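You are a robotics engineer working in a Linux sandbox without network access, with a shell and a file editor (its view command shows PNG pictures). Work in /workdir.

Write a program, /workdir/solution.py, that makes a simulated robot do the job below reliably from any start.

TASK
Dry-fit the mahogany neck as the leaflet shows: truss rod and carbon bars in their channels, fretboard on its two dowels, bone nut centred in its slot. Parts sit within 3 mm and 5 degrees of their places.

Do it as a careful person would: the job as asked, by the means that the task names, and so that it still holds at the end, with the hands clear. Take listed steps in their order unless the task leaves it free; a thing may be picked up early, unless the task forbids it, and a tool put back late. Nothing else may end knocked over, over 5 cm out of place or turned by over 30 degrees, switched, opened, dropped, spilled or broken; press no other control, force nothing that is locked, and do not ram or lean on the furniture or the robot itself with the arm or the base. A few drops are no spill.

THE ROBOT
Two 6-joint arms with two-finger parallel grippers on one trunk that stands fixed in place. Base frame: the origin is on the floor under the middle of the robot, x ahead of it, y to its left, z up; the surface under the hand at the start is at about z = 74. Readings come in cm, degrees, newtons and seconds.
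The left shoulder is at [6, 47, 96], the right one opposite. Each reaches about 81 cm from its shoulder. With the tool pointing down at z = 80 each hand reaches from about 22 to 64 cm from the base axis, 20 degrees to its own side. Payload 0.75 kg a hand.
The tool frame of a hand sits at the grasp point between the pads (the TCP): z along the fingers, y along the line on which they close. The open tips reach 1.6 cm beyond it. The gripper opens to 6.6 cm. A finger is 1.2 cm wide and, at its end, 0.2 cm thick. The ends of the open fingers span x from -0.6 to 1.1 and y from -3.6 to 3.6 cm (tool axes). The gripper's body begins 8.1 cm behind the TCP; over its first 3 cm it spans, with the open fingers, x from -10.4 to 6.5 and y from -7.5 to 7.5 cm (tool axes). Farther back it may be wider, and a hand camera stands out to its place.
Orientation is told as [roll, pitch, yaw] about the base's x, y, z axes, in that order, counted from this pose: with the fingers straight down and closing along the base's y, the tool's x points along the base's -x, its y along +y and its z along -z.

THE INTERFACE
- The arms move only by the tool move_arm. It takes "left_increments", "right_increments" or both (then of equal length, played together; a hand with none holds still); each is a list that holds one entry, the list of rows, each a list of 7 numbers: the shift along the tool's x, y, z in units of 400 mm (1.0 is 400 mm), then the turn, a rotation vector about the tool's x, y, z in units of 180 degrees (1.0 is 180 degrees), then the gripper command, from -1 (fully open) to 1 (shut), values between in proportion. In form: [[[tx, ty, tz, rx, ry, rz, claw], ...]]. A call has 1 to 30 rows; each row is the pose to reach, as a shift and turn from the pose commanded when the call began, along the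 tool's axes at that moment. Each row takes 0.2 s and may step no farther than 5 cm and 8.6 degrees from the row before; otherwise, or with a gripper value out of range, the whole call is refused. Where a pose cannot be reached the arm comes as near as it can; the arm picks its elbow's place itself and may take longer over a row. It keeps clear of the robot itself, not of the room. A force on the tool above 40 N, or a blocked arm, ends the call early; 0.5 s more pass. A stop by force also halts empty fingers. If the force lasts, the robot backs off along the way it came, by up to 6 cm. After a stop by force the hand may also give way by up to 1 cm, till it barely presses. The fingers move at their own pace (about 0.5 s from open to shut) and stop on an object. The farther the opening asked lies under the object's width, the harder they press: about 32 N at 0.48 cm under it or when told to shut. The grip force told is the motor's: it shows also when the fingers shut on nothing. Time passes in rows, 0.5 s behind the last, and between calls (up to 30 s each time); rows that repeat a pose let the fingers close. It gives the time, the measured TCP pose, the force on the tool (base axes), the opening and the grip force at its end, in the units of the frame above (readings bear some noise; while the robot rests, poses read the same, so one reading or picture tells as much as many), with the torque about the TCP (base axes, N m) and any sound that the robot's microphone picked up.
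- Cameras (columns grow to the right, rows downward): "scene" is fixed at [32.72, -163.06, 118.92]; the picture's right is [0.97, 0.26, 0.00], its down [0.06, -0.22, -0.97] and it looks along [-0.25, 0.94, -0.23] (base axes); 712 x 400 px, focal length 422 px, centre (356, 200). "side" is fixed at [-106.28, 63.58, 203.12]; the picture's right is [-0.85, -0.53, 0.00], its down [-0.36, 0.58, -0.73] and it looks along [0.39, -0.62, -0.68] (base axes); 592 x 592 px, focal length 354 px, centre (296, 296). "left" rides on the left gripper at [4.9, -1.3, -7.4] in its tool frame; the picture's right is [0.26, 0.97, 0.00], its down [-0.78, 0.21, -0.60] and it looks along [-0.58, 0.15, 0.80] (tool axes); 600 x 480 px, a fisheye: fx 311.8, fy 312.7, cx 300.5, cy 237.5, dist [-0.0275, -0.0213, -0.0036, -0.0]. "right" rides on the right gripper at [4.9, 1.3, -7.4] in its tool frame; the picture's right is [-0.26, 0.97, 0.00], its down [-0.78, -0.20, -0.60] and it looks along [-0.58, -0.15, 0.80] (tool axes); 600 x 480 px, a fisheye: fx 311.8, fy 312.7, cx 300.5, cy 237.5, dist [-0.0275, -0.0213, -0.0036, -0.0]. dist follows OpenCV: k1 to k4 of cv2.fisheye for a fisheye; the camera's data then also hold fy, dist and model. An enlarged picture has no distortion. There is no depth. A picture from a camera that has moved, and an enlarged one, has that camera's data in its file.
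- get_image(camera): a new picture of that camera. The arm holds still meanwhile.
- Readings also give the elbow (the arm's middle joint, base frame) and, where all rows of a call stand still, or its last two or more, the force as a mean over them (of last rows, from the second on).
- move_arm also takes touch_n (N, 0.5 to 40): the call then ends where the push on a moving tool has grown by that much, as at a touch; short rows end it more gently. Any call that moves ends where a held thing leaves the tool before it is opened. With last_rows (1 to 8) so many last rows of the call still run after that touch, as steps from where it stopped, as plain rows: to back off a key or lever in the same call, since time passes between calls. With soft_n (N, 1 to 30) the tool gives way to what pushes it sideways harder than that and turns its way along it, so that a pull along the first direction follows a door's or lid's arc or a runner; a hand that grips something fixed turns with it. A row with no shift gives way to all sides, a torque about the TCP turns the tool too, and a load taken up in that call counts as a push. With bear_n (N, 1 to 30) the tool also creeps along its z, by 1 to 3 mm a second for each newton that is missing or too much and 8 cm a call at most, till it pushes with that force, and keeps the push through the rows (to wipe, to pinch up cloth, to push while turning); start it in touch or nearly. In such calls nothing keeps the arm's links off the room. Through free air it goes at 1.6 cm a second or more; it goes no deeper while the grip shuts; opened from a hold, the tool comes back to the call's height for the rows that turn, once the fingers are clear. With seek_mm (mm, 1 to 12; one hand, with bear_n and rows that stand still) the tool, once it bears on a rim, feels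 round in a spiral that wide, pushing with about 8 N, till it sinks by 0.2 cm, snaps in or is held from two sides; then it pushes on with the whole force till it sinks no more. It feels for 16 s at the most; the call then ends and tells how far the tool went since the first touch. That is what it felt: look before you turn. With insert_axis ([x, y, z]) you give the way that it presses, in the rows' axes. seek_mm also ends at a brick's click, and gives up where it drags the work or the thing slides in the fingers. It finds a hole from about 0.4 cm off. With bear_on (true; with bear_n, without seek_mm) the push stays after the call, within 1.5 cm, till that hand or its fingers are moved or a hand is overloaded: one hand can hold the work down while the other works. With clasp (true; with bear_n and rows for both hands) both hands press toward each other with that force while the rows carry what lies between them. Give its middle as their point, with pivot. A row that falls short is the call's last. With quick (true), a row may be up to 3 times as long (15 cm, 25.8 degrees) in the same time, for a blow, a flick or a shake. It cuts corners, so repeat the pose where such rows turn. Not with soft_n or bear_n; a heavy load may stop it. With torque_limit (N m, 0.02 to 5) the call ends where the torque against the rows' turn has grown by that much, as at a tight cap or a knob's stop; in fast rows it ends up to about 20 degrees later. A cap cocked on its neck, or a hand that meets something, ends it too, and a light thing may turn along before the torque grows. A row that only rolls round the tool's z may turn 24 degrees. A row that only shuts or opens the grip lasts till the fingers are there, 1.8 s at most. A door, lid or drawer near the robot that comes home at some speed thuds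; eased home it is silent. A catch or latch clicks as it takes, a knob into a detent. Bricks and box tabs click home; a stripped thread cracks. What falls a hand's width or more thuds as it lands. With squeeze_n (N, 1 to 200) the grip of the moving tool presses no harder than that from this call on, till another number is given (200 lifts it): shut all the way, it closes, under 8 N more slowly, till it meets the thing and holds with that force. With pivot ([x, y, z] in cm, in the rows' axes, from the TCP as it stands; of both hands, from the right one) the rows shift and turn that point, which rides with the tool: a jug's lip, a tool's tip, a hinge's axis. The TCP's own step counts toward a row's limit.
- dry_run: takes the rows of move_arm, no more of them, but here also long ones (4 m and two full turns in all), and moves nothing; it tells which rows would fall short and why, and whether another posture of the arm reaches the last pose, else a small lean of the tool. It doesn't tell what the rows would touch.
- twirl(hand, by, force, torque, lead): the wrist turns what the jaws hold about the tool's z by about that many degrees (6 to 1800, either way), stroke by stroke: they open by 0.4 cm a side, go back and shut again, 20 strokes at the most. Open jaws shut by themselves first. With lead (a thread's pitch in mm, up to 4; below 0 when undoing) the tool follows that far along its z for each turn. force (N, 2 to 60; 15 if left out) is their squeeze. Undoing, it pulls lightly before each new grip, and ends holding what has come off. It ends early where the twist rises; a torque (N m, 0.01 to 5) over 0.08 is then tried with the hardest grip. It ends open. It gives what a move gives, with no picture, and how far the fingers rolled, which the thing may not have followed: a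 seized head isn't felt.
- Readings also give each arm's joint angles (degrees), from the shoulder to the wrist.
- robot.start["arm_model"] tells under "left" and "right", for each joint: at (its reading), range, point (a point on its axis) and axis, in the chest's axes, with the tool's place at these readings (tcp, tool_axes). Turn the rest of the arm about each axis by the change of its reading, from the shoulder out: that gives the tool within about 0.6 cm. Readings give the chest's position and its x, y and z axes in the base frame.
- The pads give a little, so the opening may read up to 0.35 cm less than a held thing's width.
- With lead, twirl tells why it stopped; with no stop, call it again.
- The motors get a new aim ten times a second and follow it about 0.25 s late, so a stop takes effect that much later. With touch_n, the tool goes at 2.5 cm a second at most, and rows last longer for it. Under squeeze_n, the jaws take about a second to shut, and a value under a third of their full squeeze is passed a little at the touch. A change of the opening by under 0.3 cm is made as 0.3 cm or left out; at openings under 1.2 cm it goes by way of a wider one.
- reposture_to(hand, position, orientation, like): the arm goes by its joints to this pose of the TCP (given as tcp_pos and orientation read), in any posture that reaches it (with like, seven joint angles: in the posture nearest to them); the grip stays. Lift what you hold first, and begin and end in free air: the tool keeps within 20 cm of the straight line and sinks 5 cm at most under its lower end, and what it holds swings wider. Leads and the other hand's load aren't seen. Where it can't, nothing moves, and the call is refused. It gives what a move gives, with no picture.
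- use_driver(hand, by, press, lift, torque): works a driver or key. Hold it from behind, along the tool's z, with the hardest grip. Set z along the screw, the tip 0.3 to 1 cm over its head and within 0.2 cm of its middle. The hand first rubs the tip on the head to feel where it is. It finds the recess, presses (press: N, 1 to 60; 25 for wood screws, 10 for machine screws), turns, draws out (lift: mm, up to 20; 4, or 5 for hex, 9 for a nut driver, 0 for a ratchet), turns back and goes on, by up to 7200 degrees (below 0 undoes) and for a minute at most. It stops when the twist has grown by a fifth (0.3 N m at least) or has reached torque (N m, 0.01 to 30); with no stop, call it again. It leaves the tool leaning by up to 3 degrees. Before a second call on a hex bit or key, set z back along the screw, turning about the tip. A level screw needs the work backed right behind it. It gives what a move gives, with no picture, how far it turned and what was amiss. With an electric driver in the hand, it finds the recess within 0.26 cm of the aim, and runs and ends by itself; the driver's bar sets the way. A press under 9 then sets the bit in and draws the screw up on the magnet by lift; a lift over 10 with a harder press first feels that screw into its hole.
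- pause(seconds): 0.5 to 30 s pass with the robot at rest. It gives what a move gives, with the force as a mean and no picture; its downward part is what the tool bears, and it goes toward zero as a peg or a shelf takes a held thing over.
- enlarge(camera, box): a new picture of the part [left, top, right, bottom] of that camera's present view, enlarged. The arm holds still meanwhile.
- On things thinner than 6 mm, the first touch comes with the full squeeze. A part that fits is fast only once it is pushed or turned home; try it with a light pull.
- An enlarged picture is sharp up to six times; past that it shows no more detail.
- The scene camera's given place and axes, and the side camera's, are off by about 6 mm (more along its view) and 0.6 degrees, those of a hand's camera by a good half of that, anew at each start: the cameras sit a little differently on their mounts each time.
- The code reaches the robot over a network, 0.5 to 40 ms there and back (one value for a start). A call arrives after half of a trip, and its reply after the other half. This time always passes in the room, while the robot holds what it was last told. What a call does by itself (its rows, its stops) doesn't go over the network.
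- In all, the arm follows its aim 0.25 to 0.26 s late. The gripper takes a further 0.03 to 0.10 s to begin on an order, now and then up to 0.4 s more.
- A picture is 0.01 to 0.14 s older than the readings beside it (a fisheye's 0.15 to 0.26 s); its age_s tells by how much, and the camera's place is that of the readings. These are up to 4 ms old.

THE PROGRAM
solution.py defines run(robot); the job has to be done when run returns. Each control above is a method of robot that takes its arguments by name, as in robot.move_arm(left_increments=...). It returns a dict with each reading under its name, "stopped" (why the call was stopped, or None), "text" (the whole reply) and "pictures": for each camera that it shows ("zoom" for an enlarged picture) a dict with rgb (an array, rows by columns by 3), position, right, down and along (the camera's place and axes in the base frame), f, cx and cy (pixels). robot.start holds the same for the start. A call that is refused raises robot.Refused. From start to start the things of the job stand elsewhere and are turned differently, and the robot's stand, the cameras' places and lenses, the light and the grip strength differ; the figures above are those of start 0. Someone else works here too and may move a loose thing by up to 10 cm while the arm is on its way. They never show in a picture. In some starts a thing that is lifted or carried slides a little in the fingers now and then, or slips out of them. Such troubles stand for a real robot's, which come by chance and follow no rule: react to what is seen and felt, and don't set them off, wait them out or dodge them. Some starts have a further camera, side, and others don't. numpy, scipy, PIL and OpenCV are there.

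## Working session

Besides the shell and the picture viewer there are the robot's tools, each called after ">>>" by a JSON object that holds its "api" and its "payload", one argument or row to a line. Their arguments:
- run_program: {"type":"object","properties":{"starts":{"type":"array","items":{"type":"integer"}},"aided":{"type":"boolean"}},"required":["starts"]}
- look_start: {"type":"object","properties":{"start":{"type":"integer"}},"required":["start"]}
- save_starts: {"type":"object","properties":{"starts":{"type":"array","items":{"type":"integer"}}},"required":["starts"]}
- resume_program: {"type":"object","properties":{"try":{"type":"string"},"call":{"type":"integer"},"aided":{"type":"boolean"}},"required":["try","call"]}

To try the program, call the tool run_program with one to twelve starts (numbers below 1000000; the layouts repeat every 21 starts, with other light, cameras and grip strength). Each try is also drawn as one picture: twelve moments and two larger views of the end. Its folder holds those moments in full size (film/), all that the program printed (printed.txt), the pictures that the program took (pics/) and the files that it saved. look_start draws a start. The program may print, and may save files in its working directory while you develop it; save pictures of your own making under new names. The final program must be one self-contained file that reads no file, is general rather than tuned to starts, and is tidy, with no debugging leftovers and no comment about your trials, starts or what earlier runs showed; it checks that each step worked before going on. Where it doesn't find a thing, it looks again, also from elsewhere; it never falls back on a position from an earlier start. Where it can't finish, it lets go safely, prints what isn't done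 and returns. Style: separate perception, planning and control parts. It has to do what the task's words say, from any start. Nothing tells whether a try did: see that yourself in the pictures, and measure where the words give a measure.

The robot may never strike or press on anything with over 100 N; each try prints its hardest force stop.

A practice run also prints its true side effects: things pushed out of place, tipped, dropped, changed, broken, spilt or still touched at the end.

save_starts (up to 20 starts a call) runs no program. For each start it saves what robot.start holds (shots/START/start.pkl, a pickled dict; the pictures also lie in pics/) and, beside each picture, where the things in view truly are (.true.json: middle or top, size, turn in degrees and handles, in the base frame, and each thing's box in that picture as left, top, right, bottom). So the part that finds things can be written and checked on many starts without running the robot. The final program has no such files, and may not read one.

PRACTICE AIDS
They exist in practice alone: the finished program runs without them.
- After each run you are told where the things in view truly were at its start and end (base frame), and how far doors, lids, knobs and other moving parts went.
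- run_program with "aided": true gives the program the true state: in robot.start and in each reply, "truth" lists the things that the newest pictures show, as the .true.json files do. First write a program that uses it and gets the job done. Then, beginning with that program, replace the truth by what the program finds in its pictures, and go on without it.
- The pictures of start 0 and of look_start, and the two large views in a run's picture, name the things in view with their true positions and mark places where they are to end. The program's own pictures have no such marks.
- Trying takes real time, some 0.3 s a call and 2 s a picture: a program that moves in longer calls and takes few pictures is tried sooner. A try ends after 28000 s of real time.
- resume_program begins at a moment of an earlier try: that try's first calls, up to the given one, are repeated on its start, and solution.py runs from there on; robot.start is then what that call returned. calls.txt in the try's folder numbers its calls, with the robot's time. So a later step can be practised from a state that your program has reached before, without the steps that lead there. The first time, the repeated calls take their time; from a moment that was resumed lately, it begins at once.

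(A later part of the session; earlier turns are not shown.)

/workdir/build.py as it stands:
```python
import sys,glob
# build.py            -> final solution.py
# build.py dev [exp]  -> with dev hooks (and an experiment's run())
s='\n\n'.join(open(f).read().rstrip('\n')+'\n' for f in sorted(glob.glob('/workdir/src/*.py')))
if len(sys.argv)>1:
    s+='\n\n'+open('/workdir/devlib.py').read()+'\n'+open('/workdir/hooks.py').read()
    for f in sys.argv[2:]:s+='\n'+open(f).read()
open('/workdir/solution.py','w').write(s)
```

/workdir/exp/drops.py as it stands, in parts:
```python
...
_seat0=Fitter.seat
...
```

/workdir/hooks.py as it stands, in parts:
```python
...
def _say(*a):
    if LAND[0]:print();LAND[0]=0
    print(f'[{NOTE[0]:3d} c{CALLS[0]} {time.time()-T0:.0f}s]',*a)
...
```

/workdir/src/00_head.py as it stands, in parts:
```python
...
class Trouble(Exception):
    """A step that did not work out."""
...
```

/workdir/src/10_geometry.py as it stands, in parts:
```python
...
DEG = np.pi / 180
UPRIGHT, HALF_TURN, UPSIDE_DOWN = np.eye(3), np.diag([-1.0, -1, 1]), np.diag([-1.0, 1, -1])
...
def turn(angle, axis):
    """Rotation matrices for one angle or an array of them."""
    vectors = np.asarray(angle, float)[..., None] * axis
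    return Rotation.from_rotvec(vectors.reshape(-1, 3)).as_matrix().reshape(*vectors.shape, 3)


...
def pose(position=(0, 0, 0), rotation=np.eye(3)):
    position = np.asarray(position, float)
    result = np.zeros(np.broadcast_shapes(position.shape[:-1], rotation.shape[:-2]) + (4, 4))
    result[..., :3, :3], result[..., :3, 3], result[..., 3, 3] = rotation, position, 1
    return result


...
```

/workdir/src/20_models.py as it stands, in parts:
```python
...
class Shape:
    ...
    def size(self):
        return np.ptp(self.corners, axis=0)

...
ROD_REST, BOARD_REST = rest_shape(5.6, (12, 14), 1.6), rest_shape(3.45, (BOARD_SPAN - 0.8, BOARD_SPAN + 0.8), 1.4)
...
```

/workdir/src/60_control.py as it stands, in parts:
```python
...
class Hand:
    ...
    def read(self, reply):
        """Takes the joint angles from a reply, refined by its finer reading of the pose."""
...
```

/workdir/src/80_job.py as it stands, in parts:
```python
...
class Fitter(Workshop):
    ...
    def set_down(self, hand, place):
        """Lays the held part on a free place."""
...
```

```bash
cd /workdir && export OPENBLAS_NUM_THREADS=1 && cat mockall.sh && (time bash mockall.sh 0 1 2 3 4 5 6 7 8 9 10 11 12 13 14 15 16 17 18 19 20) > /tmp/mockall.txt 2>&1 &
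cd /workdir; cat src/70_workshop.py; cat hooks.py; cat exp/drops.py exp/drops.txt
```

```text
# ======================================================================================================
# The workshop: both hands, what is known of the bench, and how that knowledge is got
# ======================================================================================================
class Workshop:
    """The two hands and what is known of the things on the bench."""
    SURVEY = (((0, 24), (0, 0)), ((-17, 27), (-11, 6)), ((-16, 8), (-12, -4)), ((-13, 18), (10, 0)),
              ((-10, -4), (0, -3)), ((9, 4), (-2, -4)), ((10, 26), (0, 8)), ((10, 16), (-14, 0)))

    def __init__(self, robot):
        self.hands = [Hand(robot, "right"), Hand(robot, "left")]
        self.hands[0].partner, self.hands[1].partner = self.hands[::-1]
        self.parts = [Part(kind) for kind in KINDS for _ in kind.goals]
        self.leaflet = leaflet_solid(np.array([(15, -35, 0), (15, 35, 0)]))
        self.stands = {}
        self.surveys = 0

    def solids(self, *without):
        """All known bodies on the bench, but for the given parts, stands or the neck."""
        things = [(shape, place) for shape, place in ((NECK, pose()), *self.stands.items()) if shape not in without]
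        things += [(part.shape, part.place) for part in self.parts if part.place is not None and part not in without]
        deck = DECK.at(self.hands[0].calibration.mounting())
        return [self.leaflet, deck, *HARDWARE_TRAY, *(solid for shape, place in things for solid in shape.solids_at(place))]

    def screens(self, kind, part=None):
        """All that may hide a part. A long one that lies flush in its channel still shows its upper edges."""
        return self.solids(NECK, part) + [solid.grown(-0.13 * kind.long) for solid in NECK.solids]

    def park(self, hand):
        """Takes an empty hand up and back to its own side."""
        home, route = home_posture(hand), None
        if hand.calibration.tools and norm(hand.q - home) > 5 * DEG:
            hand.rise(max(0.1, 9 - origin(hand.tool)[2]))
            route = plan_route(hand, hand.calibration.tool(home), self.solids(), hand.partner)
        hand.follow(joint_steps(hand.q, home) if route is None else route)
        if hand.stopped:
            hand.start_afresh(home)
        hand.grip(FULL_OPENING)

    def go(self, hand, *goals):
        """Moves a hand to the first of the tool poses that it can get to; if need be, free hands make way first."""
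        for idle in (None, *(free for free in (hand.partner, hand) if not free.busy)):
            if idle:
                self.park(idle)
            routes = (plan_route(hand, goal, self.solids(hand.held), hand.partner) for goal in goals)
            route = next((route for route in routes if route is not None), None)
            if route is not None:
                return hand.follow(route)
        self.note("noway", hand, goals)
        raise Trouble(f"there is no way for the {hand.side} hand")

    def look(self, hand, spots=()):
        """Takes a wide picture and enlargements of (spot, radius), and finds the hand's true pose from the neck.

        The last fit leaves out the jig's cross edges, since the neck has some play along it.
        """
        other = hand.partner
        arm = gripper_solids(other.tool, other.opening)
        wide = hand.picture()
        wide.screens = arm
        views = [wide] + [hand.zoom(wide, np.array(spot, float), radius) for spot, radius in spots
                          if wide.shows(spot + np.array([0 * Z, X, -X, Y, -Y]) * radius / 3, 25).sum() > 1]
        for view in views:
            view.screens = [solid.grown(0.06) for solid in self.solids(NECK)] + arm
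            view.fingers += [finger.at(inverse(view.place) @ other.tool) for finger in finger_solids(other.opening)]
        tool, doubt = hand.calibration.tool(wide.q), hand.calibration.doubt(wide.q)
        error = np.sqrt(np.trace(doubt[:3, :3]) + np.trace(doubt[3:, 3:]) * wide.eye[2] ** 2)
        fit = fit_shape(views, NECK, pose(), 4 * doubt, narrowing(0.3), origin(tool))
        if error > 0.45 or fit.quality < 0.6:
            guess = search_neck(wide, pose(), 2 + min(2 * error, 4), np.arange(-4, 4.1, 1), (-3, 0, 3), 0.15)
            second = fit_shape(views, NECK, guess, 4 * doubt + np.diag(spread(0.5, 1) ** 2), narrowing(0.5), origin(tool))
            fit = max(fit, second, key=lambda fit: fit.quality)
        self.note("look", hand, views, fit, error)
        correction = pose()
        if fit.quality > 0.55 and fit.count > 120:
            fit = fit_shape(views, BARE_NECK, fit.place, spread(0.15, 0.3), narrowing(0.15), origin(tool))
            correction, doubt = inverse(fit.place), np.linalg.inv(fit.information / 12 + np.linalg.inv(doubt))
            hand.calibration.learn(wide.q, correction @ tool, np.linalg.inv(fit.information + np.diag(spread(3, 6) ** -2)))
        for view in views:
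            view.place, view.doubt, view.screens = correction @ view.place, repivoted(doubt, -origin(tool)), arm
        return views

    def note(self, *what):
        pass

    def calibrate_camera(self, hand):
        """Finds the camera's true place on the hand from the fingertips in its picture."""
        wide = hand.picture()
        tips = [hand.zoom(wide, point(hand.tool, (0.3, y, 1.0)), 1.7) for y in (-3.3, 3.3)]
        for view in tips:
            view.place, view.fingers = pose(), []
        shape = Shape([], fingertip_edges(hand.opening), fuzz=0.001)
        for shift in sorted(itertools.product(signed(1), signed(1), signed(0.7, 1.4, 2.1)), key=norm):
            guess = shifted(inverse(hand.told_mount), np.multiply(shift, (0.45, 0.45, 1)))
            fit = fit_shape(tips, shape, guess, spread((0.4, 0.4, 0.8), 0.4), narrowing(0.6), 0 * Z)
            if fit.support > 0.85:
                hand.mount = inverse(fit.place)
                self.note("mount", twist_between(hand.told_mount, hand.mount, origin(hand.mount)), shift, fit.support)
                return True
        return False

    def sight_neck(self, hand, guesses, shift, closely):
        """Starts the hand's calibration afresh from a search for the neck; returns the fit."""
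        wide, fits = hand.picture(), []
        fitted = [solid.grown(0.1) for part in self.parts if part.goal is not None for solid in part.shape.solids_at(part.goal)]
        shape = Shape(NECK.solids + fitted, NECK.edges, fuzz=NECK.fuzz)
        for guess in guesses:
            guess = search_neck(wide, guess, shift, np.arange(-15, 15.1, 1.5), (-3, 0, 3), 0.3)
            guess = search_neck(wide, guess, 3, np.arange(-2, 2.1, 0.5), (-2, -1, 0, 1, 2), 0.15)
            fits.append(fit_shape([wide], shape, guess, spread(1.5, 3), narrowing(0.6), wide.eye))
            if fits[-1].quality > 0.75:
                break
        fit = max(fits, key=lambda fit: fit.support + fit.quality)
        if closely:
            spots = [point(fit.place, (0, y, NECK_TOP)) for y in ((13, 26) if self.end_of(hand) > 0 else (-29, -22))]
            views = [wide] + [hand.zoom(wide, spot, 7) for spot in spots]
            fit = fit_shape(views, shape, fit.place, spread(1.5, 3), narrowing(0.6), wide.eye)
        self.note("first", hand, [wide], fit)
        if fit.support > 0.55 and fit.count > 100:
            neck = inverse(hand.calibration.mounting()) @ fit.place
            seen = inverse(fit.place) @ hand.calibration.tool(wide.q)
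            level = pose((*origin(neck)[:2], 74), turn(np.arctan2(neck[1, 0], neck[0, 0]), Z))
            hand.calibration = Calibration(hand.linkage, inverse(level))
            hand.calibration.learn(wide.q, seen, np.diag(spread(0.2, 0.4) ** 2))
        return fit

    def find_neck(self, hand):
        """Ties the hand's camera to its fingertips, and the arm to the neck."""
        side = np.sign(hand.linkage.shoulder[1])
        for x, y, lean in ((40, 16, 14), (44, 24, 20), (36, 8, 6), (40, 32, 12), (46, 12, 22), (30, 20, 0)):
            hand.calibration = Calibration(hand.linkage, pose())
            tool = pose((x, side * y - 8, 98), turn(np.pi - lean * DEG, Y))
            hand.follow(joint_steps(hand.q, hand.linkage.inverse(tool)))
            hand.rest()
            if not self.calibrate_camera(hand):
                continue
            self.sight_neck(hand, [pose((53, -10, 74), turn(heading, Z)) for heading in (0, np.pi)], 24, False)
            if not hand.calibration.tools:
                continue
            self.view_from(hand, self.landmark(hand), 28 * Z)
            fit = self.sight_neck(hand, [pose()], 12, True)
            if fit.quality > 0.65 and fit.cross_count > 25:
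                return
        hand.calibration = Calibration(hand.linkage, pose())
        raise Trouble("the neck was not found")

    def knows_neck(self, hand):
        """Tells whether the neck is where the hand's calibration has it."""
        if not hand.calibration.tools:
            return False
        spot = self.landmark(hand)
        self.view_from(hand, spot, 28 * Z)
        wide = hand.picture()
        wide.screens = [solid.grown(0.06) for solid in self.solids(NECK)]
        fits = (fit_shape([wide], shape, pose(), spread(0.4, 0.6), narrowing(0.5), wide.eye) for shape in (NECK, NECK_SURROUND))
        return any(fit.quality > 0.6 and norm(point(fit.place, spot) - spot) < 0.4 for fit in fits)

    def landmark(self, hand):
        return np.array([-2, 21 * self.end_of(hand) - 3, NECK_TOP])

    def end_of(self, hand):
        """+1 for the hand at the neck's head, -1 for the one at its heel."""
        return np.sign(hand.linkage.shoulder[1] * hand.calibration.base[1, 1])

    def nearer_hand(self, spot):
        return min(self.hands, key=lambda hand: norm(point(hand.calibration.mounting(), hand.linkage.shoulder) - spot))

    def view_from(self, hand, spot, offset):
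        """Brings the hand's camera near to a place beside a spot, and turns it to the spot."""
        other = hand.partner
        options = viewpoints(hand, spot, self.solids(), other, [other.q])
        options.sort(key=lambda option: option[2] + norm(option[0] - spot - offset) / 3)
        hand.grip(FULL_OPENING)
        self.go(hand, *(tool for _, tool, _ in options[:5]))
        hand.rest()

    def survey(self):
        """Pictures of the whole bench, each place from several sides, and from other sides at each call."""
        views, swing = [], turn(self.surveys * 100 * DEG, Z)
        self.surveys += 1
        for hand in self.hands:
            self.park(hand.partner)
            if not self.knows_neck(hand):
                self.find_neck(hand)
            mirror = (1, self.end_of(hand), 1)
            for place, offset in self.SURVEY:
                spot = np.array([*place, 0.0]) * mirror
                self.view_from(hand, spot, swing @ (*offset, 27) * mirror)
                views += self.look(hand, [(spot + 6 * Y, 11), (spot - 6 * Y, 11)])
        return views

    def take_stock(self):
        """Finds the stands and every part that is not seated."""
        views = self.survey()
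        loose = [part for part in self.parts if part.goal is None]
        for view in views:
            view.screens = NECK.solids[:3]
        chart = Chart(views)
        self.leaflet = chart.leaflet() or self.leaflet
        chart.erase(self.leaflet)
        for shape, yaws in ((BLOCK, np.arange(0, 90, 3)), (ROD_REST, np.arange(-90, 90, 2))):
            for score, place in chart.search(shape, yaws, [0], 4, [])[:1]:
                lift = place[2, 3] + shape.corners[:, 2].min()
                if score > 0.55 and lift < 0.35:
                    place = shifted(place, -lift * Z)
                    self.stands[shape] = fit_shape(near_views(views, shape, place), shape, place,
                                                   spread((0.5, 0.5, 0.01), (0.01, 0.01, 3)), narrowing(0.6)).place
        for part in (part for part in loose if part.place is not None):
            part.earlier, part.place = part.place, None
        rest = self.stands.pop(BOARD_REST, None) if any(part.kind is BOARD_KIND for part in loose) else None
        for kind in (BOARD_KIND, ROD_KIND, BAR_KIND, NUT_KIND, DOWEL_KIND):
            if kind is NUT_KIND:
                sticks = [carry(part.place, np.outer((-0.5, 0.5), part.shape.size * Y)) for part in self.parts
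                          if part.kind in (ROD_KIND, BAR_KIND) and part.place is not None]
                for view in views:
                    view.screens = NECK.solids[:3]
                chart = Chart(views, sticks)
                chart.erase(self.leaflet)
            for part in (part for part in loose if part.kind is kind):
                part.place = self.identify(kind, chart, views, part.earlier)
                self.note("found", part)
                if kind is BOARD_KIND:
                    self.place_rest(part.place, rest)

    def place_rest(self, board, earlier):
        """The fretboard's rest stays where it was, unless the fretboard is there now. At first it is hidden under that."""
        if earlier is None:
            if board is not None and lies_on_rest(board):
                self.stands[BOARD_REST] = pose(origin(board) * (1, 1, 0), levelled(board))
        elif board is None or clearance(carry(board, BOARD.wires), BOARD_REST.solids_at(earlier)) > -0.38:
            self.stands[BOARD_REST] = earlier

    def identify(self, kind, chart, views, earlier):
        """The pose of one more part of a kind, or None. A long one does not come to lie the other way round."""
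        for view in views:
            view.screens = self.screens(kind)
        for goal in kind.goals if kind is BAR_KIND else ():
            if clearance(origin(goal), self.solids(NECK)) > 0.1 and lies_flush(views, goal, 0.6):
                return goal
        solids = self.solids() + [underpinned(part.shape.solids_at(part.place)[0]) for part in self.parts
                                  if kind is DOWEL_KIND and part.kind is BOARD_KIND and part.place is not None]
        yaws = kind.yaws
        if earlier is not None and kind in (ROD_KIND, BOARD_KIND):
            yaws = yaws[turn(yaws * DEG, Z) @ Y @ earlier[:3, 1] > 0]
        found = chart.search(kind.shape, yaws, kind.tilts, 20 if kind.long else 40, solids)
        guesses = [place for score, place in found[:4 if kind.long else 10] if score > 0.15]
        guesses += [place @ pose(slide * Y) for place in guesses[:kind.long] for slide in (-1.2, -0.6, 0.6, 1.2)]
        if earlier is not None:
            guesses += [earlier, *(goal for goal in kind.goals if norm(origin(goal) - origin(earlier)) < 2.5)]
        candidates = []
        for guess in guesses:
            near = near_views(views, kind.shape, guess)
            fit = fit_board(near, guess) if kind is BOARD_KIND else fit_shape(near, kind.shape, guess, kind.doubt, narrowing(0.4))
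            others = self.solids(NECK)
            if clearance(origin(fit.place), others) > 0.1 and clearance(carry(fit.place, kind.shape.wires), others) > -0.38:
                candidates.append((fit.quality * min(1, fit.count / 30) + chart.score(kind.shape, fit.place), fit))
        for merit, fit in sorted(candidates, key=lambda entry: -entry[0])[:3]:
            self.note("candidate", kind, merit, fit)
            if not kind.long and merit > 0.5:
                fit = self.inspect(kind, fit.place)
            if fit.quality > 0.6 and merit > (0.9 if kind.long else 0.5):
                return fit.place
        return None

    def inspect(self, kind, place):
        """Fits a small part to close pictures from two sides."""
        hand = self.nearer_hand(origin(place))
        self.park(hand.partner)
        views = []
        for offset in ((-14, 0, 20), (0, 16 * self.end_of(hand), 19)):
            self.view_from(hand, origin(place), np.array(offset))
            views += self.look(hand, [(origin(place), 4)])
        for view in views:
            view.screens = self.solids()
        fit = fit_shape(views, kind.shape, place, 2 * kind.doubt, narrowing(0.7))
        self.note("inspect", hand, views, fit, kind)
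        return fit if fit.count > 30 else Fit(place, fit.information)

    def side_views(self, part, place):
        """Low views across both ends of a long part."""
        views = []
        for hand in self.hands:
            hand.busy = False
        for spot in carry(place, np.outer((-0.35, 0.35), part.shape.size * Y)):
            hand = self.nearer_hand(spot)
            way = (point(hand.calibration.mounting(), hand.linkage.shoulder) - spot) * X
            self.view_from(hand, spot, 18 * unit(way) + 12 * Z)
            views += self.look(hand, [(spot, 5)])
        for view in views:
            view.screens = view.screens + self.screens(part.kind, part)
        self.note("side", views, place)
        return views

    def pictures_of(self, worker, part, marks, slack, to_grip):
        """Fresh views of a part, the other hand's from two sides and the worker's own.

        For a part that is to be gripped, they are placed by the worker's hand rather than by the neck.
        """
        kind, observer, looks = part.kind, worker.partner, []
        spots = [(spot, 3.5) for spot in carry(part.place, marks[:2 if kind.long else 1])]
        observer.grip(FULL_OPENING)
        for tools in best_viewpoints(observer, worker, kind.shape, part.place, marks, slack, self.solids(part)):
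            with suppress(Trouble):
                self.go(observer, *tools)
                observer.rest()
                looks += [(worker.q, view) for view in self.look(observer, spots)]
        views = self.look(worker, spots + [(point(worker.tool, TIP), 3.5)] * kind.long)
        for then, view in looks:
            if worker.held is part:
                view.place = worker.tool @ inverse(worker.calibration.tool(then)) @ view.place
            view.doubt = view.doubt + to_grip * views[0].doubt
        for view in views if to_grip else ():
            view.place, view.doubt = worker.calibration.tool(view.q) @ worker.mount, np.zeros((6, 6))
        views += [view for _, view in looks]
        for view in views:
            view.screens = view.screens + self.screens(kind, part)
        return views

    def measure(self, worker, part, marks, slack, doubt, pivot, others=(), to_grip=False):
        """Fits a part to fresh pictures: where it is thought to be, at the other poses, and where it may have slid to."""
        kind, held = part.kind, worker.held is part
        views = self.pictures_of(worker, part, marks, slack, to_grip)
        if held:
            part.place = worker.tool @ part.hold
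        fit = max((fit_shape(views, kind.shape, place, doubt, narrowing(0.5), pivot) for place in (part.place, *others)),
                  key=lambda fit: fit.merit * fit.quality)
        needed = fit.merit + 0.25 * abs(fit.merit) + 5
        for twist in kind.slips if held and fit.quality < 0.7 else ():
            slid = fit_shape(views, kind.shape, worker.tool @ twisted(part.hold, twist, TIP), doubt, narrowing(0.5), pivot)
            if slid.merit > max(needed, fit.merit):
                fit = slid
            if fit.quality > 0.85:
                break
        self.note("measure", worker, views, fit, part)
        if fit.quality < 0.5 or fit.count < 15:
            raise Trouble(f"the {kind.name} is not where it should be")
        part.place = fit.place
        if held:
            part.hold = inverse(worker.tool) @ part.place
#!/bin/bash
# mockall.sh layouts...
export OPENBLAS_NUM_THREADS=1;mkdir -p /tmp/m
echo $@ | tr ' ' '\n' | xargs -P2 -I{} sh -c 'timeout 250 python3 mock.py {} quiet > /tmp/m/{}.txt 2>&1'
for i in $@; do echo "L$i $(tail -n1 /tmp/m/$i.txt | sed 's/.*seated//; s/, //g' | cut -c1-100) $(grep -E 'room 0.[0-3]|Setb|RAKE|PULL' /tmp/m/$i.txt | sed -E 's/^\[[^]]*\] //' | tr '\n' ';' | cut -c1-90) $(grep -E "plan ${P:-nut}" /tmp/m/$i.txt | sed -E 's/^.*plan [a-z]+ //; s/ tip .* z / /; s/ q .*//; s/([[ (-])0\./\1./g' | tr '\n' ';')"; done | cut -c1-200
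import sys,pickle,time,os,traceback
sys.stdout=open('out.txt','w',buffering=1)
np.set_printoptions(precision=2,suppress=True,linewidth=200)
cv2.setNumThreads(1)
try:
    import ctypes
        for _n in('scipy_openblas_set_num_threads64_','scipy_openblas_set_num_threads','openblas_set_num_threads'):
            if hasattr(ctypes.CDLL(_l),_n):getattr(ctypes.CDLL(_l),_n)(1)
except Exception as _e:print(_e)
T0=time.time();os.makedirs('dbg',exist_ok=True);NOTE=[0]
def _l(v,n=2):return '['+' '.join('%g'%(round(x,n)+0) for x in np.ravel(v))+']'
def _tw(t):return _l(t[:3])+_l(t[3:]/DEG,1)
def _pp(p):return '(%.2f %.2f %.2f) y%.1f p%.1f r%.1f'%(*origin(p),np.arctan2(-p[0,1],p[1,1])/DEG,np.arcsin(p[2,1].clip(-1,1))/DEG,np.arcsin(-p[2,0].clip(-1,1))/DEG) if p is not None else 'None'
def _vd(v):return vars(v)|dict(screens=[(s.corners,s.planes) for s in v.screens],fingers=[f.corners for f in v.fingers])
def _say(*a):
    if LAND[0]:print();LAND[0]=0
    print(f'[{NOTE[0]:3d} c{CALLS[0]} {time.time()-T0:.0f}s]',*a)
def _note(self,kind,*a):
    if kind=='land':
        k,m=a
        if k==0:print('      land',end='')
        print(' %.0f'%(abs(m[:,:2]).max()*100)+'/%.0f'%(m[np.abs(m[:,2]).argmax(),2]*100),end='');LAND[0]=1;return
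    if kind=='sank':print('   sank %.0fN%s'%(a[0],_l(a[1])),end='');LAND[0]=1;return
    if kind=='state':
        pickle.dump(dict(hands=[{k:v for k,v in vars(h).items() if k not in('robot','partner','linkage','calibration','held')}|dict(cal={k:v for k,v in vars(h.calibration).items() if k!='linkage'}) for h in self.hands],parts=[(p.place,p.goal) for p in self.parts],leaflet=self.leaflet.corners,stands=[self.stands.get(s) for s in(BLOCK,ROD_REST,BOARD_REST)],surveys=self.surveys),open(f'dbg/state_{CALLS[0]}.pkl','wb'));return
    if kind=='noway':
        h,G=a;_say('NOWAY',h.side,'q',(h.q/DEG).round(),'other',(h.partner.q/DEG).round(),[(h.calibration.joints(g)/DEG).round().tolist() for g in G[:2]],origin(G[0]) if G else '');return
    if LAND[0]:print();LAND[0]=0
    NOTE[0]+=1
    if kind in('look','first'):
        hand,views,fit=a[:3];t=tw(twist_between(np.eye(4),fit.place,origin(hand.tool)))
        _say(f'  {kind} {hand.side} n{len(views)} sup {fit.support:.2f}/{fit.count} x {fit.cross_support:.2f}/{fit.cross_count} d',t,np.round(a[3:],2),'eye',views[0].eye.round(0))
    elif kind in('measure','inspect'):
        hand,views,fit,p=a;k=p if kind=='inspect' else p.kind
        d=_tw(twist_between(p.place,fit.place,origin(p.place))) if kind=='measure' else ''
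        _say(f'{kind} {k.name} sup {fit.support:.2f}/{fit.count} x {fit.cross_support:.2f}/{fit.cross_count}',_pp(fit.place),'d',d,'w %.2f'%hand.opening,_true(k,fit.place))
        pickle.dump(dict(views=[_vd(v) for v in views],place=fit.place,kind=k.name,guess=getattr(p,'place',None)),open(f'dbg/{NOTE[0]:03d}.pkl','wb'))
    elif kind=='side':
        V,g=a;o=[]
        for ys in (np.arange(-17,-8.,.5),np.arange(17,8.,-.5)):o+=['%.1f/%.1f'%(black_share(V,carry(g,[(0,y,.3) for y in ys]))[0],black_share(V,carry(g,[(x,y,.5) for y in ys for x in(-.18,.18)]))[1])]
        _say('OFFSETS side',*o,_true(BAR_KIND,g));pickle.dump(dict(views=[_vd(v) for v in V],place=g,kind=BAR_KIND.name,guess=None),open(f'dbg/{NOTE[0]:03d}.pkl','wb'))
    elif kind=='mount':_say('mount',_tw(a[0]),a[1:])
    elif kind=='found':_say('found',a[0].kind.name,_pp(a[0].place))
    elif kind=='candidate':_say('  cand',a[0].name,'%.2f q%.2f/%d'%(a[1],a[2].quality,a[2].count),_pp(a[2].place))
    elif kind=='plan':
        p,t=a
        if not t.hand:return _say('plan',p.kind.name,'NONE')
        g=t.grasp['tool'];J=t.hand.calibration.joints
        _say('plan',p.kind.name,t.hand.side,'cost %.1f'%t.cost,'tip',_l(point(g,TIP)),'z',_l(g[:3,2]),'y',_l(g[:3,1]),'q',_l(J(t.start@g)/DEG,0),_l(J(t.goal@g)/DEG,0),'to',_pp(t.goal).split(' p')[0])
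    elif kind=='gripped':_say('gripped %.2f %.0fN'%(a[0].opening,a[0].squeeze))
    elif kind=='sunk':
        h,p,g,stop=a;_say('sunk stop %.2f'%stop,'by readings',(carry(h.tool@p.hold,p.kind.marks)-carry(g,p.kind.marks)).round(2).tolist())
    elif kind=='offsets':
        p,o=a;_say('OFFSETS' if p.hold is not None else 'hover',*map(_l,o))
    elif kind=='halt':_say('HALT',a[0].side,(a[1]['stopped'] or '')[11:95],a[1][a[0].side+'_ft_force'],[k for k in a[1] if 'reach' in k],'tip',_l(point(a[0].tool,TIP)))
    else:_say(kind,*a)
LAND=[0];CALLS=[0]
Workshop.note=_note;Hand.note=_note;Fitter.PATIENCE=6
class _Robot:
    def __init__(s,r):s._r=r;s.start=r.start;s.Refused=r.Refused
    def __getattr__(s,n):
        CALLS[0]+=1;f=getattr(s._r,n)
        def g(**k):
            r=f(**k);t=r.get('truth')
            if t and r.get('pictures'):_truth(t)
            return r
        return g
TR={};NECK0=[]
def _truth(t):
    t=t['things'] if isinstance(t,dict) else t
    for nm in('truss rod','carbon bar','black dowel','dotted fretboard','top nut','mahogany neck'):
        L=[e for e in t if e['name'].endswith(nm)]
        if L:TR[nm]=(CALLS[0],L)
    if not NECK0 and 'mahogany neck' in TR:NECK0.append(TR['mahogany neck'][1][0])
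def _true(k,place):
    L=[v for n,v in TR.items() if n.endswith(k.name)]
    if not L or 'mahogany neck' not in TR:return ''
    n=TR['mahogany neck'][1][0];c=np.array(n['centre']);R=turn(-(n['yaw']+90)*DEG,Z)
    P=[(R@(e['centre']-c)+(0,0,c[2]-74),e) for e in L[0][1]];p,e=min(P,key=lambda x:norm(x[0]-origin(place)))
    m=c-NECK0[0]['centre']
    return 'T%s y%d t%d'%(_l(p,1),e['yaw']-n['yaw'],e['tilt'])+(' old' if CALLS[0]-L[0][0]>3 else '')+(' NECK%s %d'%(_l(m,1),n['yaw']-NECK0[0]['yaw']) if abs(m).max()>.15 or n['yaw']!=NECK0[0]['yaw'] else '')
_run=run
_init=Workshop.__init__;_stock0=Workshop.take_stock
def _resume(path):
    "dev: continue from a pickled state (file runs/RUN/dbg/state_CALL.pkl)"
    S=pickle.load(open(path,'rb'));CALLS[0]=int(path.split('_')[-1][:-4])
    def init(self,robot):
        robot.start=pickle.load(open(os.path.dirname(path)+'/start.pkl','rb'));_init(self,robot)
        for h,d in zip(self.hands,S['hands']):vars(h.calibration).update(d.pop('cal'));vars(h).update(d)
        for p,(a,b) in zip(self.parts,S['parts']):p.place,p.goal=a,b
        self.leaflet=Solid(S['leaflet']);self.stands={s:p for s,p in zip((BLOCK,ROD_REST,BOARD_REST),S['stands']) if p is not None};self.surveys=S['surveys']
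    def stock(self):Workshop.take_stock=_stock0
    Workshop.__init__=init;Workshop.take_stock=stock
def run(robot):
    robot=_Robot(robot)
    if robot.start.get('truth'):_truth(robot.start['truth'])
    if 'arm_model' not in robot.start or CALLS[0] or os.path.exists('/workdir/resume.txt'):_resume(open('/workdir/resume.txt').read().strip())
    else:pickle.dump(robot.start,open('dbg/start.pkl','wb'))
    try:_run(robot)
    except Exception:print();print(traceback.format_exc())
    _say('END')
_survey0=Workshop.survey
def _survey(self):
    V=_survey0(self)
    pickle.dump(dict(views=[_vd(v) for v in V],mounting=[h.calibration.mounting() for h in self.hands],parts=[(p.place,p.goal) for p in self.parts]),open(f'dbg/survey{self.surveys}.pkl','wb'))
    return V
Workshop.survey=_survey
# dev: let go of the rod / board on the way, to practise the recovery
_ST=int(os.getcwd().split('start')[-1])
_PLAN=json_plan=eval(open('/workdir/exp/drops.txt').read()).get(_ST,([],[]))
_Q={ROD_KIND:list(_PLAN[0]),BOARD_KIND:list(_PLAN[1])};_CNT=[0]
_send0=Hand.send
def _send(self,commands,claws=None,**limit):
    p=self.held
    if not p:
        if not self.partner.held:_CNT[0]=0
        return _send0(self,commands,claws,**limit)
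    _CNT[0]+=1;q=_Q.get(p.kind)
    if q and claws is None and not limit and q[0][0]==_CNT[0]:
        _,share=q.pop(0);C=np.array(commands)
        if _CNT[0]==2:
            c=origin(C@p.hold)[:,:2];d=norm(c-c[0]);k=max(0,int(np.argmax(d>=share*d[-1]))-1)
        else:k=int(share*len(C))
        C=np.concatenate([C,[C[-1]]*4])[:k+4];o=float(np.clip(1-2*(p.width+.8)/FULL_OPENING,-1,1))
        _send0(self,list(C),[1.]*k+[o]*4);_say('DROP',p.kind.name,_CNT[0],share,'tip',_l(point(self.tool,TIP)))
        _send0(self,list(shifted(self.command,np.outer([.5,1,1.5,2],Z))),[o]*4);self.grip(0);self.stopped=True
        raise Trouble('the held thing left the tool (injected)')
    return _send0(self,commands,claws,**limit)
Hand.send=_send
_seat0=Fitter.seat
def _seat(self,hand,goal):
    q=_Q.get(hand.held.kind)
    if q and q[0][0]=='short':goal=shifted(goal,-q.pop(0)[1]*Y)
    return _seat0(self,hand,goal)
Fitter.seat=_seat
Fitter.PATIENCE=9
{154:([('short',.6)],[]),
175:([(4,.9)],[]),
148:([('short',1.5)],[(2,.5),(4,.9)]),
131:([(3,.5)],[(2,.25),(2,.6)]),
128:([(2,.5)],[(2,.7)]),
129:([(2,.85)],[(2,.4),(3,.5)]),
126:([(2,.7)],[(2,.6)]),
132:([(2,1.),(4,.3)],[(2,.45)]),
134:([('short',3.)],[(2,.7)]),
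135:([(2,.93)],[(2,.3),(2,.8)]),
139:([(4,.4),(3,.2)],[(2,1.),(4,.3)]),
143:([(2,.3)],[(2,.85)])}
```

```bash
cd /workdir && cat src/60_control.py src/00_head.py
```

```text
# ======================================================================================================
# Control: moves a hand in spite of its soft, sticky joints, and takes its pictures
# ======================================================================================================
class Hand:
    """One arm with its gripper and camera. Each joint has some play from friction, a sag, and a stiffness in N cm."""
    PLAY = np.array([0.22, 0.75, 0.4, 0.2, 0.12, 0.25]) * DEG
    SAG = np.array([0, -0.55, 0.2, 0, -0.2, 0]) * DEG
    STIFFNESS = np.array([10, 28, 23, 3, 11, 2]) * 1000.0

    def __init__(self, robot, side):
        start = robot.start
        self.robot, self.side = robot, side
        self.linkage = Linkage(start["arm_model"][side], np.array(start["chest position"]))
        self.calibration = Calibration(self.linkage, np.eye(4))
        self.read(start)
        self.command = self.linkage.forward(self.q)
        self.claw = -1.0
        self.bias, self.adrift, self.stopped = self.SAG, False, False
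        self.held, self.busy, self.partner = None, False, None
        self.told_mount = inverse(self.command) @ View(start["pictures"][side]).reported
        self.mount = self.told_mount

    def read(self, reply):
        """Takes the joint angles from a reply, refined by its finer reading of the pose."""
        side = self.side
        self.angles = list(reply[f"{side}_joint angles"])
        q = np.array(self.angles)[JOINTS] * DEG * self.linkage.signs
        turned = Rotation.from_euler("xyz", reply[f"{side}_orientation"], degrees=True).as_matrix()
        told, tool = pose(reply[f"{side}_tcp_pos"], turned @ np.diag([-1.0, 1, -1])), self.linkage.forward(q)
        weights = 1 / spread(0.008, 0.04)
        slopes = np.vstack([self.linkage.jacobian(q) * weights[:, None], np.eye(6) * weights[-1]])
        misses = np.r_[twist_between(tool, told, origin(tool)) * weights, np.zeros(6)]
        self.q = q + np.linalg.lstsq(slopes, misses, rcond=None)[0]
        self.opening, self.squeeze = reply[f"{side}_grip_width"], reply[f"{side}_grasp_force"]

    @property
    def tool(self):
        return self.calibration.tool(self.q)

    def send(self, commands, claws=None, **limit):
        """Plays commanded poses (base frame), with rows put in where a step would be too long.

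        A stop is a setback, unless a limit on the force is given.
        """
        rows, last = [], self.command
        elbows = self.linkage.inverse(np.array([last, *commands]))[:, 2]
        if elbows.min() < min(17 * DEG, elbows[0] - DEG):
            raise OutOfReach(f"the {self.side} arm would be stretched too far")
        for command, claw in zip(commands, [self.claw] * len(commands) if claws is None else claws):
            rows += [(step, claw) for step in between(last, command, 4.5, 8 * DEG)]
            last = command
        for first in range(0, len(rows), 30):
            poses, grips = zip(*rows[first:first + 30])
            steps = inverse(self.command) @ np.array(poses)
            table = np.column_stack([origin(steps) / 40, rotvec(steps[:, :3, :3]) / np.pi, grips])
            reply = self.robot.move_arm(**{f"{self.side}_increments": [table.tolist()]}, **limit)
            self.command, self.claw = poses[-1], grips[-1]
            self.read(reply)
            self.partner.read(reply)
            halt = reply["stopped"] or next((key for key in reply if "out of reach" in key), None)
            if halt:
                self.note("halt", self, reply)
                self.command, self.adrift, self.stopped = self.linkage.forward(self.q), True, True
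                if limit:
                    return
                raise Trouble(f"the {self.side} arm stopped: {halt}")

    def follow(self, path, free=True):
        """Moves through joint readings, leading each joint by its sag and its friction. The elbow always stays a little bent."""
        commands, last, heading = [], self.q, np.zeros(6)
        for q in path:
            heading = np.clip(heading + (q - last) / (0.15 * DEG), -1, 1)
            led = q + self.bias + heading * self.PLAY
            commands.append(led + max(0, 18 * DEG - led[2]) * np.array([0, -0.5, 1, 0, -0.5, 0]))
            last = q
        self.send(self.linkage.forward(np.array(commands)))
        if free and self.adrift:
            self.command, self.adrift = self.linkage.forward(commands[-1] + self.q - path[-1]), False
        elif free:
            self.bias = self.bias + np.clip(path[-1] - self.q, -DEG, DEG) * 0.7

    def start_afresh(self, q):
        """Goes to a posture close by, with the fingers down, by an absolute order: a stop leaves the commanded pose in doubt."""
        command = self.linkage.forward(q)
        with suppress(self.robot.Refused):
            self.read(self.robot.reposture_to(hand=self.side, position=origin(command).tolist(), orientation=[0, 0, 0],
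                                              like=self.angles))
            self.command, self.bias, self.adrift, self.stopped = command, self.SAG, False, False

    def glide(self, goal, step=1.5, pivot=None, free=True):
        """Moves the tool in a straight line."""
        self.follow(self.calibration.joints(between(self.tool, goal, step, 4 * DEG, pivot)), free)

    def rise(self, height, up=Z):
        """Draws the tool back in a straight line, slowly at first, as far as the arm can follow."""
        steps = np.minimum(np.cumsum(np.minimum(0.15 * 2.0 ** np.arange(16), 1.5)), height)
        path = self.calibration.joints(shifted(self.tool, np.outer(np.unique(steps), up)))
        self.follow(path, free=False)

    def nudge(self, shifts, **limit):
        """Plays plain shifts from the present command; unlike turns, they leave the wrist's joints at rest."""
        self.send(shifted(self.command, np.array(shifts) @ self.calibration.mounting()[:3, :3]), **limit)

    def slide(self, shift):
        """Nudges the tool on till it has truly moved by a small shift."""
        goal, way = origin(self.tool) + shift, unit(shift)
        for _ in range(5 + int(norm(shift) / 0.2)):
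            rest = (goal - origin(self.tool)) @ way
            if rest < 0.06:
                return
            self.nudge(np.outer((0.5, 1), min(rest, 0.25) * way))

    def push(self, depth, force):
        """Goes straight down, by no more than the depth, till it pushes with the force."""
        self.nudge(np.outer(np.linspace(0, depth, 26)[1:], -Z), touch_n=force)

    def sink(self, spot, depth, across, sway, most, gate=0.0):
        """Wiggles a spot of the tool down from free air by a depth, and returns how far it got.

        While it sticks, the push grows up to the most, but only once it has sunk past the gate. Soft joints would turn
        a plain shift into a slanting push, so each one is led by as much as it gives under a straight one.
        """
        axes, linkage = self.calibration.mounting()[:3, :3], self.linkage
        lever = (spot - origin(self.tool)) @ axes
        give = linkage.jacobian(self.q).T @ np.r_[-Z, np.cross(lever, -Z)] / self.STIFFNESS
        local, aim, force = point(inverse(self.tool), spot), self.command, 0.0
        self.nudge(np.outer(np.arange(1, 6) * 0.1, -Z))
        sunk = spot[2] - point(self.tool, local)[2]
        while sunk < depth - 0.1 and force <= (most if sunk > gate else 3):
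            loaded = linkage.forward(linkage.inverse(shifted(aim, -sunk * Z)) + force * give)
            self.send(shifted(loaded, wiggle(across, min(0.3, depth - sunk + 0.05), sway) @ axes), touch_n=40)
            before, sunk = sunk, spot[2] - point(self.tool, local)[2]
            self.note("sank", force, point(self.tool, local) - spot)
            force += (sunk < before + 0.06 or sunk <= gate) * (3 + 0.3 * force)
        self.send([shifted(aim, -sunk * Z)] * 2)
        return sunk

    def settle(self, marks, targets, slack, up=Z, tries=36, first=1):
        """Lands again and again in the same way, correcting its aim ever less, till points of the tool meet their targets."""
        back = self.calibration.mounting()[:3, :3].T
        aside = back.T @ np.cross(Z, unit(origin(self.command) - self.linkage.shoulder))
        path = np.array([rise * up - off * aside for rise, off in
                         ((1.2, 0.1), (2.4, 0.6), (2.4, 0.6), (1.6, 0.3), (0.8, 0), (0.4, 0), (0.2, 0), (0, 0))])
        last = np.zeros(6)
        for attempt in range(tries):
            tool = self.tool
            misses = (targets - carry(tool, marks)) / slack
            self.note("land", attempt, misses * slack)
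            if attempt >= first and abs(misses).max() < 1 + 0.07 * attempt:
                return
            slopes = point_slopes(carry(tool, marks) - origin(tool)) / np.ravel(slack)[:, None]
            damping = np.diag(spread(1.0, 0.25) ** -2)
            twist = np.linalg.solve(slopes.T @ slopes + damping, slopes.T @ misses.ravel())
            far = abs(misses * slack).max() > 0.7 and (slopes @ twist) @ (slopes @ last) > 0
            twist = last = twist * (1 if attempt < 2 or far else max(0.3, 1 / attempt))
            aim = twisted(self.command, (twist.reshape(2, 3) @ back.T).ravel(), origin(self.command))
            self.send(shifted(aim, path @ back.T))
        raise Trouble(f"the {self.side} hand does not come to its place")

    def note(self, *what):
        pass

    def rest(self):
        self.send([self.command] * 2)

    def grip(self, opening):
        claw = float(np.clip(1 - 2 * opening / FULL_OPENING, -1, 1))
        if claw != self.claw:
            self.send([self.command] * 4, [claw] * 4)

    def picture(self, box=None):
        """A view, placed by the calibration; with a box, an enlarged one."""
        reply = self.robot.enlarge(camera=self.side, box=box) if box else self.robot.get_image(camera=self.side)
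        view = View(reply["pictures"]["zoom" if box else self.side])
        view.q = self.q = self.linkage.inverse(view.reported @ inverse(self.told_mount))
        view.fingers = [solid.at(inverse(self.mount)) for solid in finger_solids(self.opening)]
        view.place = self.calibration.tool(view.q) @ self.mount
        return view

    def zoom(self, wide, spot, radius):
        """Enlarges the part of the wide view that shows so many cm around a spot."""
        half = float(np.clip(radius * wide.focal / norm(spot - wide.eye), 50, 150))
        centre = np.clip(wide.pixels(spot), half, (wide.width - half, wide.height - half))
        return self.picture([*map(float, centre - half), *map(float, centre + half)])
"""Dry-fits a guitar neck: truss rod, two carbon bars, two dowels, fretboard and nut.

The parts of this file, in order: geometry, models, perception, calibration, planning, control, job.
Lengths are in cm and angles in radians. Poses are 4 x 4 matrices. Unless said otherwise they are in
the neck frame: origin on the bench under the middle of the neck, y from heel to head, z up.
"""
import itertools
from contextlib import suppress
from dataclasses import dataclass, replace, field
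from functools import cached_property

import cv2
import numpy as np
from scipy.linalg import block_diag
from scipy.ndimage import gaussian_filter1d, map_coordinates, maximum_filter, maximum_filter1d, uniform_filter1d
from scipy.spatial import ConvexHull
from scipy.spatial.transform import Rotation
from scipy.stats import siegelslopes


class Trouble(Exception):
    """A step that did not work out."""


class OutOfReach(Trouble):
    """A step that no hand can take."""
```

```bash
cd /workdir && python3 - <<'EOF'
s=open('exp/drops.py').read()
s=s.replace("        _,share=q.pop(0);C=np.array(commands)\n","        _,share=q.pop(0);C=np.array(commands)\n",1)
s=s.replace("        raise Trouble('the held thing left the tool (injected)')","        _CNT[0]=1000\n        raise Trouble('the held thing left the tool (injected)')")
s=s.replace("""    return _seat0(self,hand,goal)""","""    if q and q[0][0]=='side':
        _,x,roll=q.pop(0);R=self.stands[ROD_REST]
        place=R@pose((x,0,ROD_REST.size[2]+0.55),UPRIGHT if R[1,1]>0 else HALF_TURN)@pose(rotation=turn(roll*DEG,Y))
        _say('DROP side',x,roll);self.set_down(hand,place);raise Trouble('laid on its side (injected)')
    return _seat0(self,hand,goal)""")
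s=s.replace("Fitter.PATIENCE=9","Fitter.PATIENCE=7")
open('exp/drops.py','w').write(s)
open('exp/drops.txt','w').write("""{190:([('side',2.3,-45)],[]),
191:([('side',-2.3,-45)],[]),
193:([('side',2.3,-45)],[(2,.6)]),
189:([(2,.4)],[(2,.6)]),
194:([(2,.6)],[(2,.3)]),
195:([(2,.75)],[(2,.45)]),
197:([('short',3.)],[(2,.7)]),
202:([(3,.3)],[(2,1.)]),
206:([(2,.3)],[(2,.85)])}""")
EOF
sleep 420; cat /tmp/mockall.txt
```

```text
L0  [1111111] room 0.3; left cost 1.8 [.06 .5 -.86] y [1 0 .07];
L1  [1111111] RAKE 3.2 left;room 0.3; left cost 2.3 [-.14 .17 -.98] y [.99 0 -.14];
L2  [1111111] RAKE 1.3 right;room 0.15; right cost 3.3 [-.05 .71 -.71] y [1 0 -.07];
L3  [1111111] room 0.27; right cost 1.3 [0 -.5 -.87] y [1 0 0];
L4  [1111111] PULL 6.9 right;RAKE 1.0 right;room 0.3; left cost 1.7 [.06 .5 -.86] y [1 0 .07];
L5  [1111111] RAKE 2.8 right;room 0.15; right cost 3.6 [-.05 .62 -.79] y [1 0 -.07];
L6  [1111111] RAKE 1.6 right;room 0.27; left cost 1.0 [0 .5 -.87] y [1 0 0];left cost .6 [0 0 -1] y [1 0 0];
L7  [1111111] PULL 3.4 right;RAKE 2.1 right;room 0.3; left cost 8.1 [-.18 -.77 -.62] y [.96 0 -.28];
L8  [1111111] RAKE 3.1 right;room 0.3; left cost 2.1 [.06 .5 -.86] y [1 0 .07];
L9  [1111111] RAKE 2.9 right;room 0.27; right cost .3 [0 0 -1] y [1 0 0];right cost 1.9 [0 -.62 -.79] y [1 0 0];
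L10  [1111111] room 0.3; left cost 1.8 [.07 .34 -.94] y [1 0 .07];
L11  [1111111] room 0.24; right cost .8 [0 .17 -.98] y [1 0 0];
L12  [1111111] room 0.27; right cost .4 [0 .17 -.98] y [1 0 0];right cost 1.2 [0 .34 -.94] y [1 0 0];
L13  [1111111] room 0.27; left cost 1.7 [0 -.5 -.87] y [1 0 0];
L14  [1111111] room 0.27; right cost 1.1 [0 .5 -.87] y [1 0 0];right cost 1.2 [0 .34 -.94] y [1 0 0];
L15  [1111111] RAKE 3.2 right;room 0.27; right cost .8 [0 -.17 -.98] y [1 0 0];right cost 1.0 [0 .34 -.94] y [1 0 0];
L16  [1111111] RAKE 3.0 right;RAKE 2.0 left;room 0.3; right cost 3.0 [.05 .62 -.79] y [1 0 .07];
L17  [1111111] RAKE 2.0 right;room 0.15; right cost 3.2 [-.05 .71 -.71] y [1 0 -.07];
L18  [1111111] room 0.27; right cost 3.0 [0 .81 -.59] y [1 0 0];
L19  [1111111] RAKE 2.1 right;room 0.27; left cost 1.1 [0 .34 -.94] y [1 0 0];
L20  [1111111] room 0.3; left cost 2.4 [.06 .5 -.86] y [1 0 .07];

real	2m50.296s
user	5m26.195s
sys	0m4.059s
```

```bash
cd /workdir && rm -f resume.txt && cp -r src src_bak_044 && python3 build.py dev exp/drops.py && python3 -c "import ast;ast.parse(open('solution.py').read())"
```

```text
(no output)
```

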